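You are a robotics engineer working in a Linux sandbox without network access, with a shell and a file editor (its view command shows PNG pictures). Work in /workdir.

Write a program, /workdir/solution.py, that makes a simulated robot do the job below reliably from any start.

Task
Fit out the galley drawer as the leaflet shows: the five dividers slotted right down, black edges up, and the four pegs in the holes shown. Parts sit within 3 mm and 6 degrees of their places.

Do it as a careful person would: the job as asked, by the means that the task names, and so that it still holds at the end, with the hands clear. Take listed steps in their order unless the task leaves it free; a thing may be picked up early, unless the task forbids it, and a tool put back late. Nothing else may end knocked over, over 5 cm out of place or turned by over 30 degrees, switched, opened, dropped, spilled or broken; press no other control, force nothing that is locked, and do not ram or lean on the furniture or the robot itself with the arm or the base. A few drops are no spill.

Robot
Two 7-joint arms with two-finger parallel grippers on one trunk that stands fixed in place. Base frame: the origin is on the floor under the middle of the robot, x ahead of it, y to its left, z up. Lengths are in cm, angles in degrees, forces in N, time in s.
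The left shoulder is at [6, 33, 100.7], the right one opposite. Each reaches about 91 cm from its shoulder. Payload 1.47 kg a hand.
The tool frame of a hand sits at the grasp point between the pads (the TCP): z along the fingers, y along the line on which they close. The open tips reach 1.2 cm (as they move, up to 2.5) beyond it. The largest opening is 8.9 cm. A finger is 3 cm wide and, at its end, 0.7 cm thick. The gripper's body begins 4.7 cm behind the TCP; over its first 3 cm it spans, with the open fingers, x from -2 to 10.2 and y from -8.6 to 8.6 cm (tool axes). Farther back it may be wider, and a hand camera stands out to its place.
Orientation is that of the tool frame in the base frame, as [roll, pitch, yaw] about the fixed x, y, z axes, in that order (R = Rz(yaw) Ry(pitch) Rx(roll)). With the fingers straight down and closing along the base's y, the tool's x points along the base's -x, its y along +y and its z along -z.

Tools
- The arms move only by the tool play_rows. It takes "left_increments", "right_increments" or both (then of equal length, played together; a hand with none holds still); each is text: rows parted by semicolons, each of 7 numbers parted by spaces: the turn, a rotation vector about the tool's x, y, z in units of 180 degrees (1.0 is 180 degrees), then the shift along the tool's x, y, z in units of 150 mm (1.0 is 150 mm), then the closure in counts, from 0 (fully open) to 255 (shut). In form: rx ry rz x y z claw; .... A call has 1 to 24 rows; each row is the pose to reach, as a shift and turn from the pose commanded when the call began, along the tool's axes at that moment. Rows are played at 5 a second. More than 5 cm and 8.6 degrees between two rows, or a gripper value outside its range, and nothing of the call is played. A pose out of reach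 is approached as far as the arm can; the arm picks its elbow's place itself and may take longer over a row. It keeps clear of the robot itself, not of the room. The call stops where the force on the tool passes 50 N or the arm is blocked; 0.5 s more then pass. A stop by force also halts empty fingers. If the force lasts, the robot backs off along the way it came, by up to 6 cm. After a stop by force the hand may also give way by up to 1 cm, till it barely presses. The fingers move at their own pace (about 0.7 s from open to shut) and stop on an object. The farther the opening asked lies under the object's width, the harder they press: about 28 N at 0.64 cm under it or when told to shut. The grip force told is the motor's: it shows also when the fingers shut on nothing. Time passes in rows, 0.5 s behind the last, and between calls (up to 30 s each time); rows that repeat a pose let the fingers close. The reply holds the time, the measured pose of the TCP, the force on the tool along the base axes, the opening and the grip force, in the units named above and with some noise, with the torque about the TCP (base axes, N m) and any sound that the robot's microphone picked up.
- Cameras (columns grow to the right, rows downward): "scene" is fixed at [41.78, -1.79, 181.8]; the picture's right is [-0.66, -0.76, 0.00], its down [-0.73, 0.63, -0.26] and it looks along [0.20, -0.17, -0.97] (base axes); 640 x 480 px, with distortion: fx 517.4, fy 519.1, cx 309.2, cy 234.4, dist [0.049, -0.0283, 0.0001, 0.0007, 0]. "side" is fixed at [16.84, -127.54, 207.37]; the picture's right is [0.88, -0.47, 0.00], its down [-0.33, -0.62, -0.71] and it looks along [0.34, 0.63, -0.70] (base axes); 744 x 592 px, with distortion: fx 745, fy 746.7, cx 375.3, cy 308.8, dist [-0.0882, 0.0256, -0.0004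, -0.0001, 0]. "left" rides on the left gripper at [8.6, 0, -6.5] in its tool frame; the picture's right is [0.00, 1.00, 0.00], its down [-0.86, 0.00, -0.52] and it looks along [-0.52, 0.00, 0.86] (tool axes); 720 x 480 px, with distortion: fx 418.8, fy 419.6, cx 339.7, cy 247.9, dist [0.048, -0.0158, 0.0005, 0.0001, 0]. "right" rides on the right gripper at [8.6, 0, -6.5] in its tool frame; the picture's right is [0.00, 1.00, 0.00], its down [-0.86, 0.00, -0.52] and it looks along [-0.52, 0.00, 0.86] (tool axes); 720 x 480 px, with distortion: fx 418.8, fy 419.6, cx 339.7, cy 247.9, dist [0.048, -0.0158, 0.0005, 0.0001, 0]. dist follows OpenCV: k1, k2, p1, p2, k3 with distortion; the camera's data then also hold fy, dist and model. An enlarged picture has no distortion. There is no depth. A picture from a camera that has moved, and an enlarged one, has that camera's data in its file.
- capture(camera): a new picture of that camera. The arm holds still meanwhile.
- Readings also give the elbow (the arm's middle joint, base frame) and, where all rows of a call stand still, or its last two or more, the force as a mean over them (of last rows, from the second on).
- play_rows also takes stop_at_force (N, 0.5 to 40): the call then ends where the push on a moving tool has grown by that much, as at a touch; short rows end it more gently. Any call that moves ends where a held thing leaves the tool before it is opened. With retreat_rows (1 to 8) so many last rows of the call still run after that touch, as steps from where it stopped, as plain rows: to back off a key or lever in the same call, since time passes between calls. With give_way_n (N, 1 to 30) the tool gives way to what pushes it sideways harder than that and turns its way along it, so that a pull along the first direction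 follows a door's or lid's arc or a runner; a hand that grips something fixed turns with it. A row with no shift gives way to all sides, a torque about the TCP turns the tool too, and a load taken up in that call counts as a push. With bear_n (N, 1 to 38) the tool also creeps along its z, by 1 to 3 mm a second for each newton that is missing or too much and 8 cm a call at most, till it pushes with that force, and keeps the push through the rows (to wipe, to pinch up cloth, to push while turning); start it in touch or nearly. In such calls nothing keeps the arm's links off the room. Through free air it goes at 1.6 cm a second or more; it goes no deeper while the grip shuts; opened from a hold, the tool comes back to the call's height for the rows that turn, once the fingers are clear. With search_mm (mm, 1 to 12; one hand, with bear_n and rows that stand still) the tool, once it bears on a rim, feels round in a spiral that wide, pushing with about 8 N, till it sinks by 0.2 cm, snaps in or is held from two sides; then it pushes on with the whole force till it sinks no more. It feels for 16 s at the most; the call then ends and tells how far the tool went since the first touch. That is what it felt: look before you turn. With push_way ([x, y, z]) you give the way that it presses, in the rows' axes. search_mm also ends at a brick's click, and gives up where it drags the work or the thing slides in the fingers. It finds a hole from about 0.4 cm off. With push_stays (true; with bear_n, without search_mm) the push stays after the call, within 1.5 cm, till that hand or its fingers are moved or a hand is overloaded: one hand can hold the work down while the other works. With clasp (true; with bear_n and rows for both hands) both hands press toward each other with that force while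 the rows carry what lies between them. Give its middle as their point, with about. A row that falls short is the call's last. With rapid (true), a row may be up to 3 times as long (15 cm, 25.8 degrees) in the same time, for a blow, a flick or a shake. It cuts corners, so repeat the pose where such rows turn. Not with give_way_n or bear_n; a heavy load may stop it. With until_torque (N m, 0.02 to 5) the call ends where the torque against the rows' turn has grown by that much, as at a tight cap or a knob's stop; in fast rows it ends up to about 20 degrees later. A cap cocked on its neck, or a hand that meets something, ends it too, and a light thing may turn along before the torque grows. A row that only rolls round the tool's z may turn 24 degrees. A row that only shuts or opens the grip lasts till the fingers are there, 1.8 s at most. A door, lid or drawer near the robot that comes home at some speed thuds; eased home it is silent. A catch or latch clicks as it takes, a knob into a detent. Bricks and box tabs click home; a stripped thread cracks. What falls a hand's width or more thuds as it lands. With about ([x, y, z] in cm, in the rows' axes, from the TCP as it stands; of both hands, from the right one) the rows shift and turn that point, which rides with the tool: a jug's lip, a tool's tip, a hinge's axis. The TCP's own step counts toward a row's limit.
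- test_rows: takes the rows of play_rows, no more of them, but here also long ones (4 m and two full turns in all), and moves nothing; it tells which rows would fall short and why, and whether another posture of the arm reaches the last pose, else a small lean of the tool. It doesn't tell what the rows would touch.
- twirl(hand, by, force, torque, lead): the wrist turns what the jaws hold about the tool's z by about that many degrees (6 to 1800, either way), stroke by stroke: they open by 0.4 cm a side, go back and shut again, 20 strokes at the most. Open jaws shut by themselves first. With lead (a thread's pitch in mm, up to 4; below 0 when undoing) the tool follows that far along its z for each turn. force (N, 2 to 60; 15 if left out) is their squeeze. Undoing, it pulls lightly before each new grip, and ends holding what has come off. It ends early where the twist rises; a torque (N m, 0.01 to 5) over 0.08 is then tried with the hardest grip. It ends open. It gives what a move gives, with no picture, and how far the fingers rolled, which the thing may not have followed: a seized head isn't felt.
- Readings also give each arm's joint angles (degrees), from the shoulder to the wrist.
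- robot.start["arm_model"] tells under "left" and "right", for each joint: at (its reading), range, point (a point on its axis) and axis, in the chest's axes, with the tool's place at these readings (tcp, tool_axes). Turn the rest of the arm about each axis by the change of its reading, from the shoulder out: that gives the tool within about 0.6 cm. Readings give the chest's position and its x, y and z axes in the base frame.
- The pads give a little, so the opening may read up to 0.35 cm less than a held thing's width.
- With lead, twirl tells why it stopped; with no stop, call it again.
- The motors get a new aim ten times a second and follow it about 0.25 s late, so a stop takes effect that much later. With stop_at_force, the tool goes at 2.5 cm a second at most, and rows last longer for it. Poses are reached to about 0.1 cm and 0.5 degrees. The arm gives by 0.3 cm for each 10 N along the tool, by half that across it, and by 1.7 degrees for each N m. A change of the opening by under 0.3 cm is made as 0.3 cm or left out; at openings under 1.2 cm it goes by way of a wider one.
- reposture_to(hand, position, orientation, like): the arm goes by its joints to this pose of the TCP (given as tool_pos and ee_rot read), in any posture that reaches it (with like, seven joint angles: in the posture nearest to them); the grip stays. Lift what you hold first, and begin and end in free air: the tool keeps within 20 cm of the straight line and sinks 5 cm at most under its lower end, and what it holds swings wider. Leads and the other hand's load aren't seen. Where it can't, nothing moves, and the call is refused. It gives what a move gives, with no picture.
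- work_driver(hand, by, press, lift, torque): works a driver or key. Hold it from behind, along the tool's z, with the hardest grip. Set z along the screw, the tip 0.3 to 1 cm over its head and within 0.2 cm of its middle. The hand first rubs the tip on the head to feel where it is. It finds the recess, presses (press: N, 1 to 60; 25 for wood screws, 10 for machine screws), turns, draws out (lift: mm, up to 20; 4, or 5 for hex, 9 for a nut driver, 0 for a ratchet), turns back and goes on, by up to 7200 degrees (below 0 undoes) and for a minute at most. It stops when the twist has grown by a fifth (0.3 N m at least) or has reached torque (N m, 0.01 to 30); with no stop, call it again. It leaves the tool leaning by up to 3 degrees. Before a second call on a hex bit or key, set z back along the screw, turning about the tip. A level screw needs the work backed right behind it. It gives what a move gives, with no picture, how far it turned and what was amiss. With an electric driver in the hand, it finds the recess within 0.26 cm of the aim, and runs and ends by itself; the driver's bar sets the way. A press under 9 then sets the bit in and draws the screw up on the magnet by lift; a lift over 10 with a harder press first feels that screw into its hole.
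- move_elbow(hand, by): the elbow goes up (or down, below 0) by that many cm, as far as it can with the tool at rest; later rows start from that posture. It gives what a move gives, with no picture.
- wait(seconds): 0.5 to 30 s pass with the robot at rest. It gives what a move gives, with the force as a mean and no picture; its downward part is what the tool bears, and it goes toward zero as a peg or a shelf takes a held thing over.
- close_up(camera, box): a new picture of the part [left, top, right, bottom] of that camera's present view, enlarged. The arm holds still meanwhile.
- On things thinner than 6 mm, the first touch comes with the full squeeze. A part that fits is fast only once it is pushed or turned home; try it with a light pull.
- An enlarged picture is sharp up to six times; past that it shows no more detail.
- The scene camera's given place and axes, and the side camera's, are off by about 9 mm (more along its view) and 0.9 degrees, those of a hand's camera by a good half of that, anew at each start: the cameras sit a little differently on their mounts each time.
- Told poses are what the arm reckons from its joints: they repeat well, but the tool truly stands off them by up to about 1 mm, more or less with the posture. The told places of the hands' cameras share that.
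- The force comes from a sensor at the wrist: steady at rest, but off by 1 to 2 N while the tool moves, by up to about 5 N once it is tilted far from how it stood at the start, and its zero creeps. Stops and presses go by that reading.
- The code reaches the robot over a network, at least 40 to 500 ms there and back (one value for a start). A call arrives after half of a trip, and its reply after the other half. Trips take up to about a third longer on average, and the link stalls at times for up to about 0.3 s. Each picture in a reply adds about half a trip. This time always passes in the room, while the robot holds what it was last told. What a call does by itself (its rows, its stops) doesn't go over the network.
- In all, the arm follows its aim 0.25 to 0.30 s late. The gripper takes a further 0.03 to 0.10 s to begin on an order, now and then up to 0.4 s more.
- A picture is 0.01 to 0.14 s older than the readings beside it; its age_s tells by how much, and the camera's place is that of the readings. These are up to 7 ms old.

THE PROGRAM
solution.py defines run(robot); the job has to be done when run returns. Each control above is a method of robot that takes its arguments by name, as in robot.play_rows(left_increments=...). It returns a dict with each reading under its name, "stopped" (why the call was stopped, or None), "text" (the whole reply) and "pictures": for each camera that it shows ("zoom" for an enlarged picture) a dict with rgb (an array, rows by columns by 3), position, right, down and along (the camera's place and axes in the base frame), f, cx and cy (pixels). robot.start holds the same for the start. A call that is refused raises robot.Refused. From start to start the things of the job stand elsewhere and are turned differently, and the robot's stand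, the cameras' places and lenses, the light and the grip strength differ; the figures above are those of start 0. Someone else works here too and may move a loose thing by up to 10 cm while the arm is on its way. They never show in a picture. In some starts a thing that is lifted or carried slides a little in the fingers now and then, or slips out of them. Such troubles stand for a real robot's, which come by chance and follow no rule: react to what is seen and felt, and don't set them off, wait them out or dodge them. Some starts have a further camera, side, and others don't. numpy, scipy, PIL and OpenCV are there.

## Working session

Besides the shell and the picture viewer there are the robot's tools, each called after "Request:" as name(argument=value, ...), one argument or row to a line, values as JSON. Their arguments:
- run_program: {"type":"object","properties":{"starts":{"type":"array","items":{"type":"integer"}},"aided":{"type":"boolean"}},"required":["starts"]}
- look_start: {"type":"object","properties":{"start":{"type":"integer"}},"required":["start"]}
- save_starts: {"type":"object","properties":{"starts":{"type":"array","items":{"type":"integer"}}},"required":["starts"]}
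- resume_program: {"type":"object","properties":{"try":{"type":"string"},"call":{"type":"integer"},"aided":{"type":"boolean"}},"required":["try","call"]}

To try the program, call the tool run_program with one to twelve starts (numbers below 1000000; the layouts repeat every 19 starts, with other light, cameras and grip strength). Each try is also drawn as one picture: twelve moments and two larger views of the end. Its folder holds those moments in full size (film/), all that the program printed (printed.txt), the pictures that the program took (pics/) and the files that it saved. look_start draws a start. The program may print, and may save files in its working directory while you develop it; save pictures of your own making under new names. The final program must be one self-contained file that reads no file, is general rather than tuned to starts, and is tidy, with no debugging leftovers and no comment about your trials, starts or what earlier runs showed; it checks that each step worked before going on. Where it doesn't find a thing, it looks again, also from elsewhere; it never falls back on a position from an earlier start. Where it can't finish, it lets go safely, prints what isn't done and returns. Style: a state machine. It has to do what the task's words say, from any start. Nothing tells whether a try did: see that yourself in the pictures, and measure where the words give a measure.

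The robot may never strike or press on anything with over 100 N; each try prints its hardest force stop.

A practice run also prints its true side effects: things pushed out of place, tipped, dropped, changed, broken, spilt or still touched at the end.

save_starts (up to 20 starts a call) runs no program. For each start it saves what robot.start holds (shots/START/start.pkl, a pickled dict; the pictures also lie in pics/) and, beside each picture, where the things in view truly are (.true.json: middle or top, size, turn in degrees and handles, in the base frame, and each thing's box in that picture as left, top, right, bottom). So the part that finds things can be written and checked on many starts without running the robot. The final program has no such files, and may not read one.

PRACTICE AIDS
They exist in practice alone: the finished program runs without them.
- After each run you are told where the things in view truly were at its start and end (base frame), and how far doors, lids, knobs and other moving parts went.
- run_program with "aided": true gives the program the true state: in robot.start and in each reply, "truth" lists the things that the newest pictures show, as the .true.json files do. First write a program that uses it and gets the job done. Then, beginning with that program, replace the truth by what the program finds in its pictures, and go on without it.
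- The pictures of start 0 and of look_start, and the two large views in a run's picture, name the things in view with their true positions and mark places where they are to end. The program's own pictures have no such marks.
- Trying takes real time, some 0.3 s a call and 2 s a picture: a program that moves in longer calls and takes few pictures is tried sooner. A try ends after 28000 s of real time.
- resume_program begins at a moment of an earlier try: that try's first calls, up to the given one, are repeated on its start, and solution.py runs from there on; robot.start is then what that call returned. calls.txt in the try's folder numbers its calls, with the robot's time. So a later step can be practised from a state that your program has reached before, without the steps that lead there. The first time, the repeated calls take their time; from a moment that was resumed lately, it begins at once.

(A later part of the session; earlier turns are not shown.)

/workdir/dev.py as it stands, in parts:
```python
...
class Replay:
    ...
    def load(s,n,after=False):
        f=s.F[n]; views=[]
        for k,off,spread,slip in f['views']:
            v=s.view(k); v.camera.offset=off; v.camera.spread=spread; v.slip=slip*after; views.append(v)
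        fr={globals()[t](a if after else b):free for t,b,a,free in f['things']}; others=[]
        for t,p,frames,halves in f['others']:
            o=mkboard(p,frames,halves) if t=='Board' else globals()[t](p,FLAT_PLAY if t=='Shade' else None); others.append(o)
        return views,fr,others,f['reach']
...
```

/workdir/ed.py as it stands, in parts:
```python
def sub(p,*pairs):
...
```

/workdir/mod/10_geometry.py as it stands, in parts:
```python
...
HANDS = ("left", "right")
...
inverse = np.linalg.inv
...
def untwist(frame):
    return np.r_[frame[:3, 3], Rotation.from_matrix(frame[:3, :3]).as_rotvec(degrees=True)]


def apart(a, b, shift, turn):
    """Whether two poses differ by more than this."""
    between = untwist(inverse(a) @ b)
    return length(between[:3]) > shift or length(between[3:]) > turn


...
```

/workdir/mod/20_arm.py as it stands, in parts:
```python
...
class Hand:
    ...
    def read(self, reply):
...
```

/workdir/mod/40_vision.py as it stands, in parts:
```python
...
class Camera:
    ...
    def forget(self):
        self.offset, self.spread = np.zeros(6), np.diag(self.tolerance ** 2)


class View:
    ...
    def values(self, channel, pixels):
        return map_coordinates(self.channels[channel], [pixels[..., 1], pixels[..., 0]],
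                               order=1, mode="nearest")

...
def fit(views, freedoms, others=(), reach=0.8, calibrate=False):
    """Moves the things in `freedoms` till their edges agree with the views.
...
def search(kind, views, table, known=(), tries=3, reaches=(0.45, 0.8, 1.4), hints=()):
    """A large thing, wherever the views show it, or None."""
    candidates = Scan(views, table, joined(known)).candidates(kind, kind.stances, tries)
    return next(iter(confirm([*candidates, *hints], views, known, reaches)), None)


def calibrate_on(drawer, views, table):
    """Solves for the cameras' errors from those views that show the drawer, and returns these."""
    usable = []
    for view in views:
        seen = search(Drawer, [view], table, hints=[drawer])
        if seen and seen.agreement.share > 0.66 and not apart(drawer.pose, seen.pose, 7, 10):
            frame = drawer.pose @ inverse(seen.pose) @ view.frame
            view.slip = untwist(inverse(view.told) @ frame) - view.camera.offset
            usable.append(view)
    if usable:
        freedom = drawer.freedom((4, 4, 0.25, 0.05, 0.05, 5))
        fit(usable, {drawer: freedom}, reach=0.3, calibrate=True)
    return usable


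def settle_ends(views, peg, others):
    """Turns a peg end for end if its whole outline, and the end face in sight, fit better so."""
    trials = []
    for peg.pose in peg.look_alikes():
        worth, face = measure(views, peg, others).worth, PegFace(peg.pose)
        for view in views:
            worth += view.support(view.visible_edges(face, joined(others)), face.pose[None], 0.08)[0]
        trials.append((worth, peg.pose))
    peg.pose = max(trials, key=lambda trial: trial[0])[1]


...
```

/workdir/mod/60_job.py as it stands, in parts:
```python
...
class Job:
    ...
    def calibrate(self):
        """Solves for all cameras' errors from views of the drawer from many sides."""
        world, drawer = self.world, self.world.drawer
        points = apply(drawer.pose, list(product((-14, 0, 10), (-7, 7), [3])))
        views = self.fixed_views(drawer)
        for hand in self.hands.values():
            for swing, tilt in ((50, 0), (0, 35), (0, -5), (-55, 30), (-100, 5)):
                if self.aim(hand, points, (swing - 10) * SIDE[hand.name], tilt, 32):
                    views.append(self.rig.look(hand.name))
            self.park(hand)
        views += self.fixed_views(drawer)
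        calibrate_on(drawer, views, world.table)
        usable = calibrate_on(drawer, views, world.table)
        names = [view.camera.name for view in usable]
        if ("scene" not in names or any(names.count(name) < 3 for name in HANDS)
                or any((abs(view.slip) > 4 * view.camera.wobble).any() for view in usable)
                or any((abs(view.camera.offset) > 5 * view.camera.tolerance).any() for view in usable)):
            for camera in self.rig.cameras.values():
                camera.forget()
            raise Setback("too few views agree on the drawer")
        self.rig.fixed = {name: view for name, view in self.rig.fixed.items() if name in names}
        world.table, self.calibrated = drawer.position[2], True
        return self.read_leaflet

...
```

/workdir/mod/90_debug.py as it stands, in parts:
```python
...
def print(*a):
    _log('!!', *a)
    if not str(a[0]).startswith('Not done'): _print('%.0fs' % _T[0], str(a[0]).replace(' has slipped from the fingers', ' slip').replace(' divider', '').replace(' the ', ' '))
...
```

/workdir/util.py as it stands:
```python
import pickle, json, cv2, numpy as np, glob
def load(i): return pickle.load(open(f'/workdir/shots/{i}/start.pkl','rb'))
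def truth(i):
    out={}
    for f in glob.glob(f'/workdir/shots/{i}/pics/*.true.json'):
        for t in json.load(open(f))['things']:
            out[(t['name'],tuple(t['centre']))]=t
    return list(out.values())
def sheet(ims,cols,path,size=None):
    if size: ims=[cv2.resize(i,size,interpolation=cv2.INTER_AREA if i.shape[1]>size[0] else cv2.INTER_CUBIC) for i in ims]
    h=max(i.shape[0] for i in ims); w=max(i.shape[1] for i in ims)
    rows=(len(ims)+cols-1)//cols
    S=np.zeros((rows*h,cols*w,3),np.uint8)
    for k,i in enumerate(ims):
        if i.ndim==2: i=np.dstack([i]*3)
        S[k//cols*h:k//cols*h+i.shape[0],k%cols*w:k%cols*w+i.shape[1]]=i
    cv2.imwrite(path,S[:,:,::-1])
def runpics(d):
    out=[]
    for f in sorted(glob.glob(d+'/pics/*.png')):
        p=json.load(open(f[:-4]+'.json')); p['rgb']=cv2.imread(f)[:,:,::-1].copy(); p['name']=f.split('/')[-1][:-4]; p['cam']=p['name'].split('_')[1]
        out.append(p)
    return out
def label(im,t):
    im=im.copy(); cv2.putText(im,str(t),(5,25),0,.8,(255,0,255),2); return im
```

```bash
cd /workdir; cat mod/50_planner.py | tail -n +421; cat mod/90_debug.py; cat ed.py; cat tmp/dry.py; cat tmp/rd
```

```text
        spots = np.array(list(product(range(58, 84, 3), range(-54, 55, 3), [world.table])))
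        grounds = [(spots[world.inland(spots) > 3], None)] + [
            (apply(board.pose, [(0, sum(board.kind.BOARD[2:]) / 2, board.HEIGHT)]), board) for board in world.boards]
        frames, costs = [], []
        for spots, ground in grounds:
            here = pose(turns, spots[:, None] + heights[:, None] * Z).reshape(-1, 4, 4)
            gaps = part.shape.gaps(joined(world.things(part, ground)), here, 6.0)
            frames.append(here[gaps > 1.5])
            costs.append(reach_cost(hand.arm, frames[-1] @ grasp.tool) - gaps[gaps > 1.5] / 2)
        frames, costs = np.concatenate(frames), np.concatenate(costs)
        if seat:
            onward = [reach_cost(taker.arm, frames @ turn @ theirs.tool) + cost
                      for taker, serving in self.seat_grasps(part, seat).items()
                      for (cost, theirs), turn in product(serving[:40:4], part.alike[::6])]
            costs += np.min(onward, 0) if onward else np.inf
        best = frames[np.argsort(costs)[:min(60, np.isfinite(costs).sum())]]
        accesses = (access for frame in best
                    for access in self.accesses(hand, part, shifted(frame, fall * Z), PICK_PLAY, [grasp], 0.1))
        return next((access for access in islice(accesses, 4)
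                     if not seat or self.pickup(part, shifted(access.frame, -fall * Z), seat)), None)

    def lifts(self, hand):
        """The shifts that lift a part just taken: up, and also inland if it stands far out."""
        world, spot = self.world, hand.part.position
        ways = sorted(10 * ring(12), key=lambda by: -world.inland(spot + by))
        for by in ways[:4] if world.inland(spot) < 6 else ():
            tools = shifted(hand.tool, np.linspace(1.5 * Z, LIFT * Z + by, 12))
            if (hand.shape().gaps(world.obstacles(hand.part), tools[1:]).min() > 1
                    and hand.arm.slack(tools).min() > 2
                    and self.can_slide(hand, hand.joints, tools[-1], world.obstacles(hand.part))):
                return [1.5 * Z, LIFT * Z + by]
        return [LIFT * Z]

    def drag(self, part):
        """A plan to slide a part that cannot be taken to where there is more room, or None."""
        world, ridge = self.world, part.ridge()
        level = Thing(pose(spin(Z, angle_about(Z, X, ridge[1] - ridge[0])), ridge.mean(0)), FLAT_PLAY)
        others = joined(world.things(part))
        spots = pose(position=np.linspace(*ridge, 7))
        choices = []
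        for way, distance in product(ring(8), (0.7, 1.4, 3, 6, 9, 12)):
            by = level.pose[:3, :3] @ way * distance
            gaps = part.shape.gaps(others, shifted(part.pose, np.linspace(0, by, 9) + 0.3 * Z), 0.0)
            if (gaps.min() > gaps[0] - 0.15 and world.inland(part.position + by) > 2
                    and sum(angle_between(by, old) < 25 for old in self.dragged) < 2):
                room = [POINT.gaps(others, shifted(spots, shift + 3 * Z), 4.0).mean() for shift in (0 * Z, by)]
                if room[1] > room[0] + 0.1:
                    choices.append((room[1] - room[0] - 0.02 * distance, way * distance, by))
        plans = []
        for gain, shift, by in sorted(choices, key=lambda choice: -choice[0]):
            # A peg rolls, by half the fingers' way; they must not run off it meanwhile.
            rolled = shift * Y * (type(part) is Peg)
            options = [grasp for grasp in presses(apply(inverse(level.pose), ridge))
                       if not rolled.any() or abs(grasp.tool[1, 0]) > 0.99
                       and abs(grasp.tool[1, 3] + rolled[1]) < 1.45]
            goal = level.pose @ pose(position=shift + rolled)
            plan = options and cheapest(self.slides(level, goal, options, 0))
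            if plan:
                taken = bool(self.picks(part, shifted(part.pose, by)))
                plans.append(plan._replace(cost=-gain - 10 * taken, part=part))
                if taken or len(plans) == 5:
                    break
        return cheapest(plans)

    def slides(self, thing, goal, options, play):
        """Plans in which one grasp serves a thing both where it is and at `goal`."""
        for hand in self.hands.values():
            ends = self.accesses(hand, thing, goal, play, options)
            for first, last in product(self.accesses(hand, thing, thing.pose, play, options), ends):
                if first.grasp is last.grasp:
                    yield Plan(first.cost + last.cost, thing, goal, first)

    def handy_drawer_poses(self, home, jobs):
        """Poses near `home` that bring the (part, seat) jobs into better reach, the best first."""
        drawer = self.world.drawer
        moves = np.array(list(product((0, -2, -3.5, -5, -6.5, -8), range(-4, 5, 2), range(-14, 15, 7))))
        frames = pose(spin(Z, moves[:, 2]) @ home[:3, :3], home[:3, 3] + moves * (1, 1, 0))
        frames = np.concatenate([drawer.pose[None], frames])
        costs = np.r_[0, 4 + 0.3 * length(moves[:, :2], axis=1) + 0.12 * abs(moves[:, 2])]
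        for part, seat in jobs:
            options = grasps(seat.kind)
            tools, free = seat_tools(seat)
            sources = (part.pose @ part.alike)[:, None] @ np.array([grasp.tool for grasp in options])
            picks, places = [], []
            for hand in self.hands.values():
                picks.append(reach_cost(hand.arm, sources).min(0) + [grasp.cost for grasp in options])
                place = np.full((len(frames),) + free.shape, np.inf)
                poses = frames[:, None] @ tools[free]
                place[:, free] = np.maximum(reach_cost(hand.arm, poses),
                                            reach_cost(hand.arm, shifted(poses, LIFT * Z)))
                places.append(place.min(1))
            direct = (np.array(picks)[:, None] + places).min((0, 2))
            passed = HANDOVER_COST + min(np.min(picks), 10) + np.min(places, (0, 2))
            costs += np.minimum(np.minimum(direct, passed), 40)
        return [frames[k] for k in np.argsort(costs) if costs[k] < costs[0]]

    def drawer_move(self, goal):
        """The hand and grasp with which the drawer can be slid to `goal` untouched, or None."""
        drawer, world = self.world.drawer, self.world
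        start, motion = drawer.pose, untwist(inverse(drawer.pose) @ goal)
        way = np.array([start @ twist(motion * share) for share in np.linspace(0, 1, 6)])
        for thing in world.things(drawer, *world.riders()):
            gaps = drawer.shape.gaps(thing.boxes(), way, 5.0)
            if gaps.min() < min(gaps[0] - 0.2, 4.5 if isinstance(thing, Part) else 0.4):
                return None
        plans = []
        for hand in self.hands.values():
            starts = self.accesses(hand, drawer, start, PICK_PLAY, margin=0.3)
            world.slide_drawer(goal)
            ends = self.accesses(hand, drawer, goal, PICK_PLAY, margin=0.3)
            world.slide_drawer(start)
            for first, last in product(starts, ends):
                if first.grasp is last.grasp:
                    # Sliding friction has a line of action; a grip on it need bear no torque.
                    torque = (np.cross(first.grasp.tool[:3, 3], motion[:3])[2]
                              - 14 ** 2 * np.radians(motion[5]))
                    cost = first.cost + last.cost + 0.5 * abs(torque) / (length(motion[:3]) + 1)
                    plans.append(Plan(cost, drawer, goal, first))
        return cheapest(plans)

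    def drawer_moves(self):
        """Plans to slide the drawer a little way off, on the table, the shortest first."""
        start = self.world.drawer.pose
        goals = [pose(spin(Z, turn) @ start[:3, :3], start[:3, 3] + (x, y, 0))
                 for turn, x, y in product((0, 20, -20), (0, -3, -6), (0, 4, -4)) if x or y]
        goals = [goal for goal in goals if self.world.inland(goal[:3, 3]) > 5.5]
        goals.sort(key=lambda goal: length(untwist(inverse(start) @ goal) * (1, 1, 1, 0, 0, 0.25)))
        return list(islice(filter(None, map(self.drawer_move, goals)), 12))

    def meetings(self, giver, part, mine, theirs):
        """Pairs of postures in which the giver offers a part and the other hand stands ready."""
        taker, obstacles = self.other(giver), self.world.obstacles(part)
        axes = tool_axes(*np.array(list(product(range(-180, 180, 20), range(0, 101, 20),
                                                range(-180, 180, 30)))).T)
        spots = np.array(list(product((62, 68), (-8, 0, 8), self.world.table + np.array([17, 23]))))
        frames = pose((axes @ mine.tool[:3, :3].T)[:, None], spots).reshape(-1, 4, 4)
        spread = SIDE[giver.name] * (frames @ (mine.tool - theirs.tool) @ (0, 0, -25, 1))[:, 1]
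        costs = (reach_cost(giver.arm, frames @ mine.tool) + 0.05 * frames[:, 2, 3]
                 + reach_cost(taker.arm, frames @ theirs.tool) + 0.1 * np.maximum(25 - spread, 0))
        frames = frames[np.argsort(costs)[:min(600, np.isfinite(costs).sum())]]
        shape = part.shape
        for grasp, k in product((mine, theirs), (0, 1)):
            shape += hand_shape(grasp.width, PICK_PLAY).at(grasp[k])
        for frame in frames[shape.gaps(obstacles, frames) > 2.5][:80:2]:
            offer = self.posture(giver, frame @ mine.tool,
                                 obstacles + hand_shape(theirs.width).at(frame @ theirs.back))
            if offer is not None:
                ready = self.posture(taker, frame @ theirs.back, obstacles + giver.arm.shape(offer)
                                     + hand_shape(mine.width).at(frame @ mine.back))
                if ready is not None and self.can_slide(taker, ready, frame @ theirs.tool, obstacles):
                    yield offer, ready

    def viewpoints(self, hand, points, heading, tilt, distance):
        """Postures from which a hand's camera sees the points about as wished, best first."""
        ways = np.array(list(product(range(-180, 180, 15), range(-20, 61, 10), (0.8, 1, 1.2, 1.45))))
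        axes = tool_axes(ways[:, 0], ways[:, 1] + 31) @ CAMERA_MOUNT[:3, :3]
        eyes = np.mean(points, 0) - distance * ways[:, 2:] * axes[:, :, 2]
        tools = pose(axes, eyes) @ inverse(CAMERA_MOUNT)
        costs = (reach_cost(hand.arm, tools) * 0.5 + ((ways[:, 1] - tilt) / 25) ** 2
                 + (((ways[:, 0] - heading + 180) % 360 - 180) / 50) ** 2 + 4 * abs(ways[:, 2] - 1))
        order = np.argsort(costs)[:min(300, np.isfinite(costs).sum())]
        other = self.other(hand)
        obstacles = self.world.obstacles() + other.boxes()
        order = order[hand_shape(hand.opening).gaps(obstacles, tools[order], 4.0) > 3.5]
        screens = joined(self.world.things(other.part)) + other.boxes()
        hidden = [screens.hide(eyes[k], points).mean() for k in order]
        for k in order[np.argsort(costs[order] + 8 * np.array(hidden))]:
            joints = self.posture(hand, tools[k], obstacles, hand.joints)
            if joints is not None:
                yield joints

    @staticmethod
    def passable(hand, start, end, obstacles):
        """Whether the straight move of the joints is clear, and keeps a held part over the table."""
        steps = np.linspace(start, end, int(abs(end - start).max() / 2.5) + 3)
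        tools = hand.arm.tool(steps)
        path = tools[:, :3, 3]
        beyond = overhang(path, hand.part)
        if (beyond > np.maximum(beyond[[0, -1]].max(0) + 1, 0)).any():
            return False
        gaps = hand.shape().gaps(obstacles, tools)
        gone, to_go = (length(path - path[k], axis=1) for k in (0, -1))
        needed = np.minimum(2.0, np.minimum(gaps[0] + 0.1 * gone, gaps[-1] + 0.1 * to_go) - 0.15)
        if (gaps < needed).any():
            return False
        least = min(hand.arm.shape(start).gap(obstacles), 0) - 0.5
        for joints, tool in zip(steps[3:-3:4], tools[3:-3:4]):
            load = hand.part.shape.at(tool @ hand.hold) if hand.part else Boxes()
            if hand.arm.shape(joints).gap(obstacles + load, 0.5) < least:
                return False
        return True

    def route(self, hand, goal):
        """Postures that lead to the goal without touching anything, or None."""
        obstacles = self.world.obstacles(hand.part) + self.other(hand).boxes()
        known, random = {}, np.random.default_rng(0)

        def clear(a, b):
            key = (*a, *b)
            if key not in known:
                known[key] = self.passable(hand, a, b, obstacles)
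            return known[key]

        def free(joints):
            return (joints is not None and hand.arm.shape(joints).gap(obstacles) > 0
                    and hand.shape().at(hand.arm.tool(joints)).gap(obstacles) > 1.5
                    and (not hand.part or overhang(hand.arm.tool(joints)[:3, 3], True).max() < 3))

        def exits(end):
            """Ways out of an end of the route: none, or by a posture higher up or farther back."""
            tool = hand.arm.tool(end)
            inward = unit((hand.arm.shoulder - tool[:3, 3]) * (1, 1, 0))
            shifts = [5 * Z + inward, 11 * Z + 5 * inward, 18 * Z + 10 * inward, -8 * tool[:3, 2]]
            postures = [self.posture(hand, shifted(tool, by), obstacles, end) for by in shifts]
            return [[]] + [[joints] for joints in postures if free(joints) and clear(end, joints)]

        def middles():
            """No posture half way, then high ones over the table, then any."""
            yield []
            half = (hand.joints + goal) / 2
            tool = hand.arm.tool(half)
            spot = (62, tool[1, 3] / 2 + 12 * SIDE[hand.name], self.world.table + 32)
            upright = tool_axes(angle_about(Z, X, tool[:3, 0] + tool[:3, 2]), 10)
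            for axes in (tool[:3, :3], upright):
                yield [self.posture(hand, pose(axes, spot), obstacles, half)]
            yield [self.rest(hand)]
            for _ in range(60):
                yield [np.clip(half + random.normal(size=7) * 25, *(hand.arm.range + (10, -10)).T)]

        if clear(hand.joints, goal):
            return [goal]
        pairs = sorted(product(enumerate(exits(hand.joints)), enumerate(exits(goal))),
                       key=lambda pair: pair[0][0] + pair[1][0])
        for middle in (middle for middle in middles() if all(map(free, middle))):
            for (_, first), (_, last) in pairs:
                way = (first or [hand.joints]) + middle + (last or [goal])
                if all(map(clear, way, way[1:])):
                    return first + middle + last + [goal]
        return None




# ======== DEV ONLY
import pickle as _pk, time as _tm, traceback as _tb
np.set_printoptions(precision=2, suppress=True, linewidth=200)
_LOG = []; _FITS = []; _J = [None]; _T = [0]; _TRUTH = [None]; _NP = [0]; _LIMIT = [3000, 1000]; _CPU0 = [0]
def _log(*a): _LOG.append('%6.1f ' % _T[0] + ' '.join(str(x) for x in a))
_print = print
def print(*a):
    _log('!!', *a)
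    if not str(a[0]).startswith('Not done'): _print('%.0fs' % _T[0], str(a[0]).replace(' has slipped from the fingers', ' slip').replace(' divider', '').replace(' the ', ' '))
def _wrap(cls, name, after):
    f = getattr(cls, name)
    def g(self, *a, **k):
        r = f(self, *a, **k); after(self, r, *a, **k); return r
    g.__name__ = name; setattr(cls, name, g)
def _cmd(self, r, control, **k):
    _T[0] = r['time_s']
    if _T[0] > _LIMIT[0]: raise RuntimeError('dev time limit')
    if r.get('stopped'): _log('   STOP', control, r['stopped'])
    for key in r:
        if 'sound' in key and r[key]: _log('   SOUND', r[key])
_wrap(Rig, 'command', _cmd)
_c0 = Rig.command
def _c1(self, control, **k):
    try: r = _c0(self, control, **k)
    except self.robot.Refused as e:
        _log('   REFUSED', control, e, self.hands[k['hand']].joints.round() if 'hand' in k else '', np.round(k.get('like', 0))); raise
    except Setback:
        _log('   SLIP in', control, *[(h.name, h.tool[:3, 3].round(1), h.tool[:3, 2]) for h in self.hands.values()]); raise
    if 'search_mm' in k: _log('   FEEL', r['text'][:260].replace(chr(10), ' | '), [h.tool[:3, 3] for h in self.hands.values()])
    return r
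Rig.command = _c1
_wrap(Rig, 'slide', lambda s, r, h, g, *a, **k: _log('  slide', h.name, r, 'to', g[:3, 3], 'err', h.tool[:3, 3] - g[:3, 3], 'rot %.2f' % length(untwist(inverse(g) @ h.tool)[3:]), 'F', h.force, 'w', h.opening, 'slack %.1f' % h.arm.slack(h.tool)))
_wrap(Rig, 'grip', lambda s, r, h, o: _log('  grip', h.name, round(o, 1), '->', h.opening, h.force))
_wrap(Rig, 'repose', lambda s, r, h, q: _log('  repose', h.name, r, h.tool[:3, 3].round(), 'dq %.0f' % abs(q - h.joints).max(), 'w', h.opening))
_vi = View.__init__
def _vinit(self, camera, picture, shape):
    _vi(self, camera, picture, shape); self.index = _NP[0]; _NP[0] += 1
    _PICS.append(dict({k: v for k, v in picture.items() if k != 'rgb'}, cam=camera.name, png=cv2.imencode('.jpg', picture['rgb'][..., ::-1], [1, 97, cv2.IMWRITE_JPEG_SAMPLING_FACTOR, cv2.IMWRITE_JPEG_SAMPLING_FACTOR_444])[1], shape=(shape.frames, shape.halves), t=_T[0]))
_PICS = []; View.__init__ = _vinit
_fit = fit; _QUIET = [0]
def fit(views, freedoms, others=(), reach=0.8, calibrate=False):
    before = {t: t.pose for t in freedoms}
    r = _fit(views, freedoms, others, reach, calibrate)
    if not _QUIET[0]:
        _FITS.append(dict(views=[(v.index, v.camera.offset, v.camera.spread, v.slip) for v in views], things=[(type(t).__name__, before[t], t.pose, freedoms[t]) for t in freedoms], others=[(type(t).__name__, t.pose, t.shape.frames, t.shape.halves) for t in others if t not in freedoms], reach=reach))
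        _log(' fit#%d' % (len(_FITS) - 1), [v.index for v in views], *['%s %d/%d/%d d=%s' % (t.name[:5], *r[t], np.r_[t.position - before[t][:3, 3], untwist(t.pose @ inverse(before[t]))[3:]]) for t in freedoms])
    return r
def _quiet(f, show):
    def g(*a, **k):
        _QUIET[0] += 1; t0 = _tm.process_time()
        try: r = f(*a, **k)
        finally: _QUIET[0] -= 1
        show(r, _tm.process_time() - t0, *a); return r
    return g
def _desc(t): return '%s%s t%.0f %d/%d/%d' % (t.name[:3], t.position.round(1), angle_between(t.pose[:3, 2], Z), *t.agreement)
search = _quiet(search, lambda r, t, kind, views, *a: _log(' search', [v.index for v in views], r and _desc(r)))
def _showfm(r, t, views, table, known, hints):
    pk = lambda ts: [(type(t).__name__, t.pose, t.shape.frames, t.shape.halves, t.play) for t in ts]
    _FITS.append(dict(views=[(v.index, v.camera.offset, v.camera.spread, v.slip) for v in views], table=table, known=pk(known), hints=pk(hints), found=pk(r)))
    _log(' missing#%d %.0fs' % (len(_FITS) - 1, t), [v.index for v in views], *map(_desc, r))
find_missing = _quiet(find_missing, _showfm)
def _state(name):
    f = getattr(Job, name)
    def g(self):
        p = self.plan
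        _log('STATE', name, *(['%s %s cost %.1f tool' % (p.access.hand.name, p.goal if name == 'pick' else (p.goal - p.access.frame)[:2, 3], p.cost), p.access.grasp.tool[:3, 3], p.access.grasp.tool[:3, 2], 'W%.1f+%.1f%s' % (p.access.grasp.width, p.access.play, ' GRAZE' * bool(p.access.grasp.graze)), p.part.position.round(1), 't%.0f' % angle_between(p.part.pose[:3, 2], Z)] if name in ('pick', 'move_drawer', 'drag') else []))
        if _STOP(self, name): return None
        if _tm.process_time() - _CPU0[0] > _LIMIT[1] and name != 'finish': _print('CPU LIMIT'); return None
        return f(self)
    g.__name__ = name; setattr(Job, name, g)
def _STOP(job, name): return False
for _n in 'survey calibrate read_leaflet find_parts choose move_drawer pick carry hand_over insert put_drawer_back recover finish inspect press set_down drag'.split():
    if hasattr(Job, _n): _state(_n)
_wrap(Job, 'calibrate', lambda s, r: _log('CAL', s.world.drawer.position, *['%s %s' % (n, c.offset) for n, c in s.rig.cameras.items()]))
_wrap(Job, 'read_leaflet', lambda s, r: _log('HOLES', [tuple(x.frame[:2, 3].tolist()) for x in s.seats[5:]]))
def run(robot):
    job = Job(robot); t0 = _CPU0[0] = _tm.process_time()
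    try: job.run()
    except Exception: _log(_tb.format_exc()); _print(_tb.format_exc()[-600:])
    finally:
        _print('END t=%.0f cpu=%.0f setbacks=%d open=%d' % (_T[0], _tm.process_time() - t0, job.setbacks, len(job.open_seats())))
        open('log.txt', 'w').write('\n'.join(_LOG) + '\n'); _pk.dump((_PICS, _FITS), open('fits.pkl', 'wb'))
def sub(p,*pairs):
    p='/workdir/mod/'+[f for f in __import__('os').listdir('/workdir/mod') if f.startswith(p)][0]
    s=open(p).read()
    for a,b in pairs:
        if isinstance(a,tuple):
            i=s.index(a[0]); j=s.index(a[1],i) if a[1] else len(s); s=s[:i]+b+s[j:]
        else:
            assert s.count(a)==1,(a,s.count(a)); s=s.replace(a,b)
    open(p,'w').write(s)
# dry run of the job's handling states, without vision
exec(open('/workdir/tmp/blib.py').read())
class Seen:
    good=True; share=1
class FakeRig:
    fixed={}
    def __init__(s,hands): s.hands=hands; s.moves=0; s.notes=[]
    def settle(s): pass
    def look(s,*a): return None
    def grip(s,h,o):
        h.claw=int(255*(1-o/FULL_OPENING)); h.opening=o if o else s.job.width
    def repose_by(s,h,*route): put(h,route[-1]); s.moves+=len(route); return True
    def slide(s,h,goal,step=1,touch=None,**k):
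        for T in [h.tool@twist(untwist(inverse(h.tool)@goal)*k/4) for k in (1,2,3,4)][:0]+[goal]:
            q=h.arm.postures(T)
            if not len(q): s.notes.append('UNREACH'); return False
            q=q[length(q-h.joints,axis=1).argmin()]
            if abs(q-h.joints).max()>50: s.notes.append('JUMP%.0f'%abs(q-h.joints).max())
            put(h,q)
        return True
_m=measure; measure=lambda views,*a: _m(views,*a) if views[0] else Seen
class Dry(Job):
    def __init__(s,w,P,seats):
        s.world,s.planner,s.hands=w,P,P.hands; s.rig=FakeRig(P.hands); s.rig.job=s
        s.seats=seats; s.spare_seats=[Seat(Peg,*h) for h in Drawer.HOLES if (h[0]==-10 or abs(h[1])!=4) and h[0]>-13 and h[1]<=0]
        s.lost_at=None; s.drawer_shift=pose(); s.setbacks=s.shoves=0; s.helped=False
    def fixed_views(s,*a): return []
    def close_on(s,hand,thing,frame,grasp): s.width=grasp.held.width; Job.close_on(s,hand,thing,frame,grasp)
    def measure_held(s,*a): pass
    def plan_drawer_move(s,goal): return False
    def insert(s):
        h=s.holder; part=h.part; g=s.present_grasp()
        s.rig.slide(h,s.world.drawer.pose@s.seat_turn@inverse(h.hold)); part.seat=s.plan.goal; s.withdraw(h,g,SEAT_PLAY); s.park(); s.world.put_drawer(s.world.drawer.pose)
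        return None if s.target.seat in s.seats and not s.loose(Cross)+s.loose(Comb) or type(s.target) is not Peg and s.target.seat else s.choose
    def let_go(s,h):
        part=h.part; g=s.present_grasp(); s.rig.slide(h,shifted(h.tool,-LIFT*Z)); s.withdraw(h,g,PICK_PLAY); low=part.boxes().corners()[...,2].min()-s.world.table; part.pose=shifted(part.pose,-(low if low<1.5 else low-1.8)*Z); s.rig.notes.append('rest%s t%.0f'%(part.position.round(1),angle_between(part.pose[:3,2],Z)))
    def drag(s):
        part=s.plan.part; T=part.pose; s.width=0; Job.drag(s)
        if type(part) is Peg:
            by=part.position-T[:3,3]; ax=unit(T[:3,2]*(1,1,0)); part.pose=shifted(T,(by+ax*dot(by,ax))/2)
        return s.find_parts
    def move_drawer(s): s.world.slide_drawer(s.plan.goal); return s.choose
    def find_parts(s): s.park(); return s.choose
def dry(n,case=None):
    w,P,part,seat=case or restore(n); w.outline=None; T=part.pose; part.pose=w.drawer.pose; w.note_outline(); part.pose=T
    have={tuple(p.seat.frame[:2,3]):p.seat for p in w.parts if p.seat}
    seats=[have.get(tuple(s.frame[:2,3]),s) for s in divider_seats()+[Seat(Peg,u,v) for v in(4,-4) for u in(-13.5,-6.5)]]
    j=Dry(w,P,seats); j.target=part; st=j.choose; o=[]; t0=time.time(); d=pd(w,part)
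    for _ in range(70):
        nm=st.__name__
        if nm=='pick': o.append(('' if j.plan.part is part else '*'+j.plan.part.name[:3])+j.plan.access.hand.name[0]+gd(j.plan.access.grasp,type(part))+('t' if j.plan.access.play<1 else '')+'c%.0f'%j.plan.cost)
        elif nm=='move_drawer': o.append('ROOM%s'%untwist(j.plan.goal@inverse(pose(w.drawer.pose[:3,:3]))@pose(position=-w.drawer.position*0))[5:].round(0)+str((j.plan.goal-w.drawer.pose)[:2,3].round()))
        elif nm=='drag': o.append('DRAG%s'%(j.plan.goal-j.plan.access.frame)[:2,3].round(1))
        elif nm not in('choose','carry','find_parts'): o.append({'hand_over':'H','insert':'ok'}.get(nm,nm.upper()))
        try: st=st()
        except Setback as e: o.append('FAIL '+str(e)); break
        if not st: break
    else: o.append('FAIL loop')
    print(n,'' if case else B[n][0],d,'|',*o,*j.rig.notes,'m%d %.0fs'%(j.rig.moves,time.time()-t0),flush=True)
if __name__=='__main__':
    for n in range(int(sys.argv[1]),len(B),int(sys.argv[2])) if sys.argv[1]!='n' else map(int,sys.argv[2:]): dry(n)
export OMP_NUM_THREADS=1 OPENBLAS_NUM_THREADS=1
(python tmp/dry.py 0 2 > tmp/o1 2>&1 &  python tmp/dry.py 1 2 > tmp/o2 2>&1; wait); cat tmp/o1 tmp/o2 | sort -k3,4 -k1n | sed 's/  */ /g; s/\[ /[/g; s/ \]/]/g' > tmp/o3; grep -E "FAIL|JUMP|UNREACH|Err|DRAG|SET_|ROOM" tmp/o3; echo double $(grep -c "H H" tmp/o3) single $(grep -c " H " tmp/o3) of $(wc -l < tmp/o3)
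```

```bash
cd /workdir; cat > tmp/e1.py <<'EOF'
from ed import sub
sub('40', (('def calibrate_on(', 'def settle_ends('), '''def calibrate_on(drawer, views, table):
    """Solves for the cameras' errors from those views that show the drawer, and returns these.

    The plainest views go first; with what they tell, the others are matched more surely.
    """
    for least in (0.75, 0.66):
        usable = []
        for view in views:
            seen = search(Drawer, [view], table, hints=[drawer])
            if seen and seen.agreement.share > least and not apart(drawer.pose, seen.pose, 7, 10):
                frame = drawer.pose @ inverse(seen.pose) @ view.frame
                view.slip = untwist(inverse(view.told) @ frame) - view.camera.offset
                usable.append(view)
        if usable:
            freedom = drawer.freedom((4, 4, 0.25, 0.05, 0.05, 5))
            fit(usable, {drawer: freedom}, reach=0.3, calibrate=True)
    return usable


'''))
sub('60', ('''        calibrate_on(drawer, views, world.table)
        usable''', '''        usable'''))
EOF
PYTHONPATH=. python tmp/e1.py; cat dev.py; cat > tmp/a11.py <<'EOF'
exec(open('dev.py').read())
cases=[(22,69),(22,65),(22,58),(22,59),(22,60),(22,61),(22,62),(22,63),(22,64),(22,66),(22,67),(22,68)]
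for run,start in cases[int(sys.argv[1])::2]:
    R=Replay(run,start); views,fr,others,reach=R.load(0,False); d=list(fr)[0]
    for c in R.cams.values(): c.forget()
    ks=[v.index for v in views]
    views=[R.view(k) for k in range(min(ks),max(ks)+1)]; t0=time.time()
    u=calibrate_on(d,views,74); print(start,len(u),len(views),d.position,'slip %.1f'%max((abs(v.slip)/v.camera.wobble).max() for v in u),*['%s %s'%(n[:2],c.offset.round(2)) for n,c in R.cams.items() if n in HANDS],'%.0fs'%(time.time()-t0),flush=True)
EOF
export OMP_NUM_THREADS=1 OPENBLAS_NUM_THREADS=1; (timeout 550 python tmp/a11.py 0 & timeout 550 python tmp/a11.py 1; wait) 2>&1 | sed 's/  */ /g'
```

```text
import sys,glob,time
sys.path.insert(0,'/workdir')
from util import *
for _f in sorted(glob.glob('/workdir/mod/[0-8]*.py')): exec(compile(open(_f).read(),_f,'exec'))
np.set_printoptions(precision=2,suppress=True,linewidth=160)
def pin(p,P):
    d=np.asarray(P)-p['position']; z=np.maximum(d@np.array(p['along']),.5)
    return np.stack([p['f']*(d@np.array(p['right']))/z+p['cx'],p['f']*(d@np.array(p['down']))/z+p['cy']],-1)
def drawboxes(im,p,B,col=(0,255,0)):
    for c in B.corners():
        u=np.clip(pin(p,c),-5000,5000).round().astype(int)
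        for i in range(8):
            for b in(1,2,4):
                if not i&b: cv2.line(im,tuple(map(int,u[i])),tuple(map(int,u[i|b])),col,1,cv2.LINE_AA)
    return im
def yaw_of(T): return np.degrees(np.arctan2(T[1,0],T[0,0]))
def drawedges(v,rgb,things,sc=1,scenery=None):
    im=cv2.resize(rgb,None,fx=sc,fy=sc,interpolation=cv2.INTER_CUBIC)
    for t in things:
        if not hasattr(t,'edges'): continue
        P=apply(t.pose,np.array([e[0] for e in t.edges(apply(inverse(t.pose),v.frame[:3,3]))]))
        sc_=sum((o.boxes() for o in things if o is not t or t.hides_own_edges),Boxes())
        for u in v.project(P[v.shows(P,sc_)]): cv2.circle(im,(int(round((u[0]+.5)*sc-.5)),int(round((u[1]+.5)*sc-.5))),2,(0,255,255),-1)
    return im
def robot_shape(s):
    B=Boxes()
    for h in HANDS:
        a=Arm(s,h); q=s[h+'_joint angles']; B=B+a.shape(q)+hand_shape(s[h+'_grip_width']).at(a.tool(q))
    return B
def true_drawer(t):
    R=spin(Z,t['yaw']); return pose(R,np.r_[t['centre'][:2],74]+1.05*R[:,1])
Seat_=namedtuple('Seat_','kind frame')
def true_world(i):
    s=load(i); tr=truth(i); w=World(); w.drawer=Drawer(true_drawer([t for t in tr if t['name']=='galley drawer'][0]))
    for t in tr:
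        if t['name']=='cross divider': w.parts.append(Cross(pose(spin(Z,t['yaw']),t['centre'])))
        if t['name']=='comb divider': w.parts.append(Comb(pose(spin(Z,t['yaw']),t['centre'])))
        if t['name']=='bowl peg':
            R=spin(Z,t['yaw']+90)@spin(Y,90) if t['tilt']>45 else np.eye(3)
            w.parts.append(Peg(pose(R,t['centre'])))
    for kind,off,hl,hw in((Cross,0,12.5,7.5),(Comb,-3,11.5,8)):
        g=[p for p in w.parts if type(p) is kind]; R=g[0].pose[:3,:3]; c=np.mean([p.position for p in g],0); c[2]=74
        w.boards.append(Board(pose(R,c),kind))
    v=View(Camera('scene'),s['pictures']['scene'],robot_shape(s)); d=search(Drawer,[v],74); l=search(Leaflet,[v],74,[d],12,[1.5]) or Scan([v],74,d.boxes()).candidates(Leaflet,Leaflet.stances,1)[0]
    fit([v],{d:d.freedom(),l:l.freedom()}); l.pose=w.drawer.pose@inverse(d.pose)@l.pose; w.leaflet=l
    return s,w

# ---- replay of logged runs
class Replay:
    def __init__(s,run,start='*'):
        s.dir=glob.glob('/workdir/runs/%03d_start%s'%(run,start))[0]; s.P,s.F=pickle.load(open(s.dir+'/fits.pkl','rb')); s.cams={}
    def rgb(s,k): return cv2.imdecode(s.P[k]['png'],1)[...,::-1].copy()
    def view(s,k):
        p=s.P[k]; c=s.cams.setdefault(p['cam'],Camera(p['cam'])); v=View(c,dict(p,rgb=s.rgb(k)),Boxes(*p['shape'])); v.index=k; return v
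    def load(s,n,after=False):
        f=s.F[n]; views=[]
        for k,off,spread,slip in f['views']:
            v=s.view(k); v.camera.offset=off; v.camera.spread=spread; v.slip=slip*after; views.append(v)
        fr={globals()[t](a if after else b):free for t,b,a,free in f['things']}; others=[]
        for t,p,frames,halves in f['others']:
            o=mkboard(p,frames,halves) if t=='Board' else globals()[t](p,FLAT_PLAY if t=='Shade' else None); others.append(o)
        return views,fr,others,f['reach']
    def draw(s,views,things,others,path,cols=2,size=(720,480),crop=None):
        ims=[]
        for v in views:
            im=drawedges(v,s.rgb(v.index),list(things)+list(others),2)
            if crop is not None:
                u=v.project(crop)*2; lo=np.clip(u.min(0)-40,0,v.size*2-50).astype(int); hi=np.clip(u.max(0)+40,lo+50,v.size*2).astype(int); im=im[lo[1]:hi[1],lo[0]:hi[0]]
            k=min(size[0]/im.shape[1],size[1]/im.shape[0]); im=cv2.resize(im,None,fx=k,fy=k,interpolation=cv2.INTER_AREA if k<1 else cv2.INTER_CUBIC)
            ims.append(label(im,'%d %s'%(v.index,v.camera.name)))
        sheet(ims,cols,path)
    def recal(s):
        views,fr,others,reach=s.load(0,True); d=list(fr)[0]
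        for c in s.cams.values(): c.spread=np.diag(c.tolerance**2)
        fit(views,{d:d.freedom((2,2,.25,.05,.05,5))},reach=.3,calibrate=True); return d

class Data(Replay):
    def __init__(s,run,start):
        Replay.__init__(s,run,start); s.D=pickle.load(open(s.dir+'/data.pkl','rb'))
    def case(s,n):
        d=s.D[n]; views=[s.view(k) for k in d['views']]
        for v in views: v.camera.offset,v.camera.spread=d['cams'][v.camera.name]
        things=[]
        for t,p,frames,halves,seated in d['things']:
            o=mkboard(p,frames,halves) if t=='Board' else globals()[t](p); o.seated=seated; things.append(o)
        return views,things,d
    def crop(s,v,c,cm=16,px=300):
        u=v.project(np.array([c]))[0].astype(int); r=int(v.focal[0]*cm/length(v.frame[:3,3]-c))
        im=cv2.copyMakeBorder(s.rgb(v.index),2000,2000,2000,2000,0)[2000+u[1]-r:2000+u[1]+r,2000+u[0]-r:2000+u[0]+r]
        return cv2.resize(im,(px,px),interpolation=cv2.INTER_AREA)

def mkboard(p,frames,halves):
    kind=Cross if halves[0][0]>12 else Comb
    return Board(p@pose(position=(0,3,0)) if kind is Comb and len(halves)==1 else p,kind)

def mk(t,p,frames,halves,play=None):
    return mkboard(p,frames,halves) if t=='Board' else globals()[t](p,play)
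def missing_case(R,n):
    f=R.F[n]; views=[]
    for k,off,spread,slip in f['views']:
        v=R.view(k); v.camera.offset=off; v.camera.spread=spread; views.append(v)
    return views,f['table'],[mk(*x) for x in f['known']],[mk(*x) for x in f['hints']],[mk(*x) for x in f['found']]
def world_case(R,n,start):
    """world, hands (at rest), planner, seats after missing#n"""
    f=R.F[n]; w=World(); w.table=f['table']; seats=divider_seats()+[Seat(Peg,x,y) for y in (4,-4) for x in (-13.5,-6.5)]
    for t in [mk(*x) for x in f['known']+f['found']]:
        if type(t) is Drawer: w.drawer=t
        elif type(t) is Leaflet: w.leaflet=t
        elif type(t) is Board: w.boards.append(t)
        else: w.parts.append(t)
    for p in w.parts:
        for s in seats:
            if s.holds(p,w.drawer): p.seat=s
    w.note_boards()
    s=load(start%19); hands={h:Hand(h,s) for h in HANDS}; pl=Planner(w,hands)
    for h in hands.values(): put(h,pl.rest(h))
    return w,hands,pl,[s for s in seats if all(p.seat is not s for p in w.parts)]
def put(h,q):
    h.joints=np.array(q); h.tool=h.arm.tool(h.joints)
    if h.part: h.part.pose=h.tool@h.hold
65 14 14 [71.94 -0.26 73.97] slip 0.6 le [-0.14 0.24 1.47 -0.26 -0.04 0.31] ri [-0.41 -0.13 -0.3 0. -0. -0.39] 54s
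69 14 14 [74.53 10.51 73.94] slip 0.8 le [-0.23 -0.23 0.2 0.44 0.02 0.37] ri [-0.15 0.05 -0.12 -0.25 -0.13 -0.11] 55s
59 13 13 [73.43 9.9 74.1 ] slip 2.9 le [-0.28 0.18 -0.01 -0.03 -0.26 0.43] ri [ 0.48 -0.03 0.12 0.11 0.23 0.47] 51s
58 14 14 [72.53 12.11 73.96] slip 0.8 le [ 0.42 0.31 -0.12 -0.42 -0.48 0.18] ri [-0.44 -0.09 -1.54 0.03 -0.13 0.37] 57s
61 14 14 [69.7 6.29 74.01] slip 1.1 le [-0.39 -0.1 0.96 -0.16 -0.2 0.22] ri [-0.05 0.09 -0.19 0.38 -0.05 -0.51] 57s
60 14 14 [73.83 5.7 73.93] slip 0.7 le [-0.41 -0.09 -0.22 -0.26 -0.49 0.31] ri [ 0.7 0.19 -0.28 0.21 -0.05 0.02] 58s
63 14 14 [71.68 10.36 73.93] slip 1.2 le [-0.04 0.28 0.09 -0.22 -0.14 0.02] ri [-0.27 -0.18 0.26 0.65 -0.71 0.38] 54s
62 14 14 [74.21 10.79 73.95] slip 0.7 le [-0.06 -0.58 -0.57 -0.19 0.3 0.1 ] ri [-0.62 0.48 0.42 -0.03 0.15 0.34] 52s
66 14 14 [68.88 -2.65 74.05] slip 1.0 le [ 0.58 -0. 0.11 -0.4 0.17 -0.29] ri [ 0.39 0.24 -0.65 0.16 0.42 -0.27] 51s
64 14 14 [68.91 11.03 74. ] slip 0.8 le [ 0.54 0.02 1.41 0.16 -0.4 0.03] ri [ 0.27 0.05 -0.86 0.58 0.35 0.54] 52s
68 14 14 [74.28 -5.15 73.91] slip 1.4 le [ 0.14 -0.28 0.16 -0.17 0.33 -0.04] ri [ 0.28 -0.04 0.99 0.44 -0.69 -0.62] 55s
67 14 14 [73.72 -4.24 73.96] slip 0.8 le [-0.32 -0.76 -0.07 0.16 -0.57 -0.02] ri [ 0.07 0.79 0.04 -0.35 -0.19 0.04] 53s
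```

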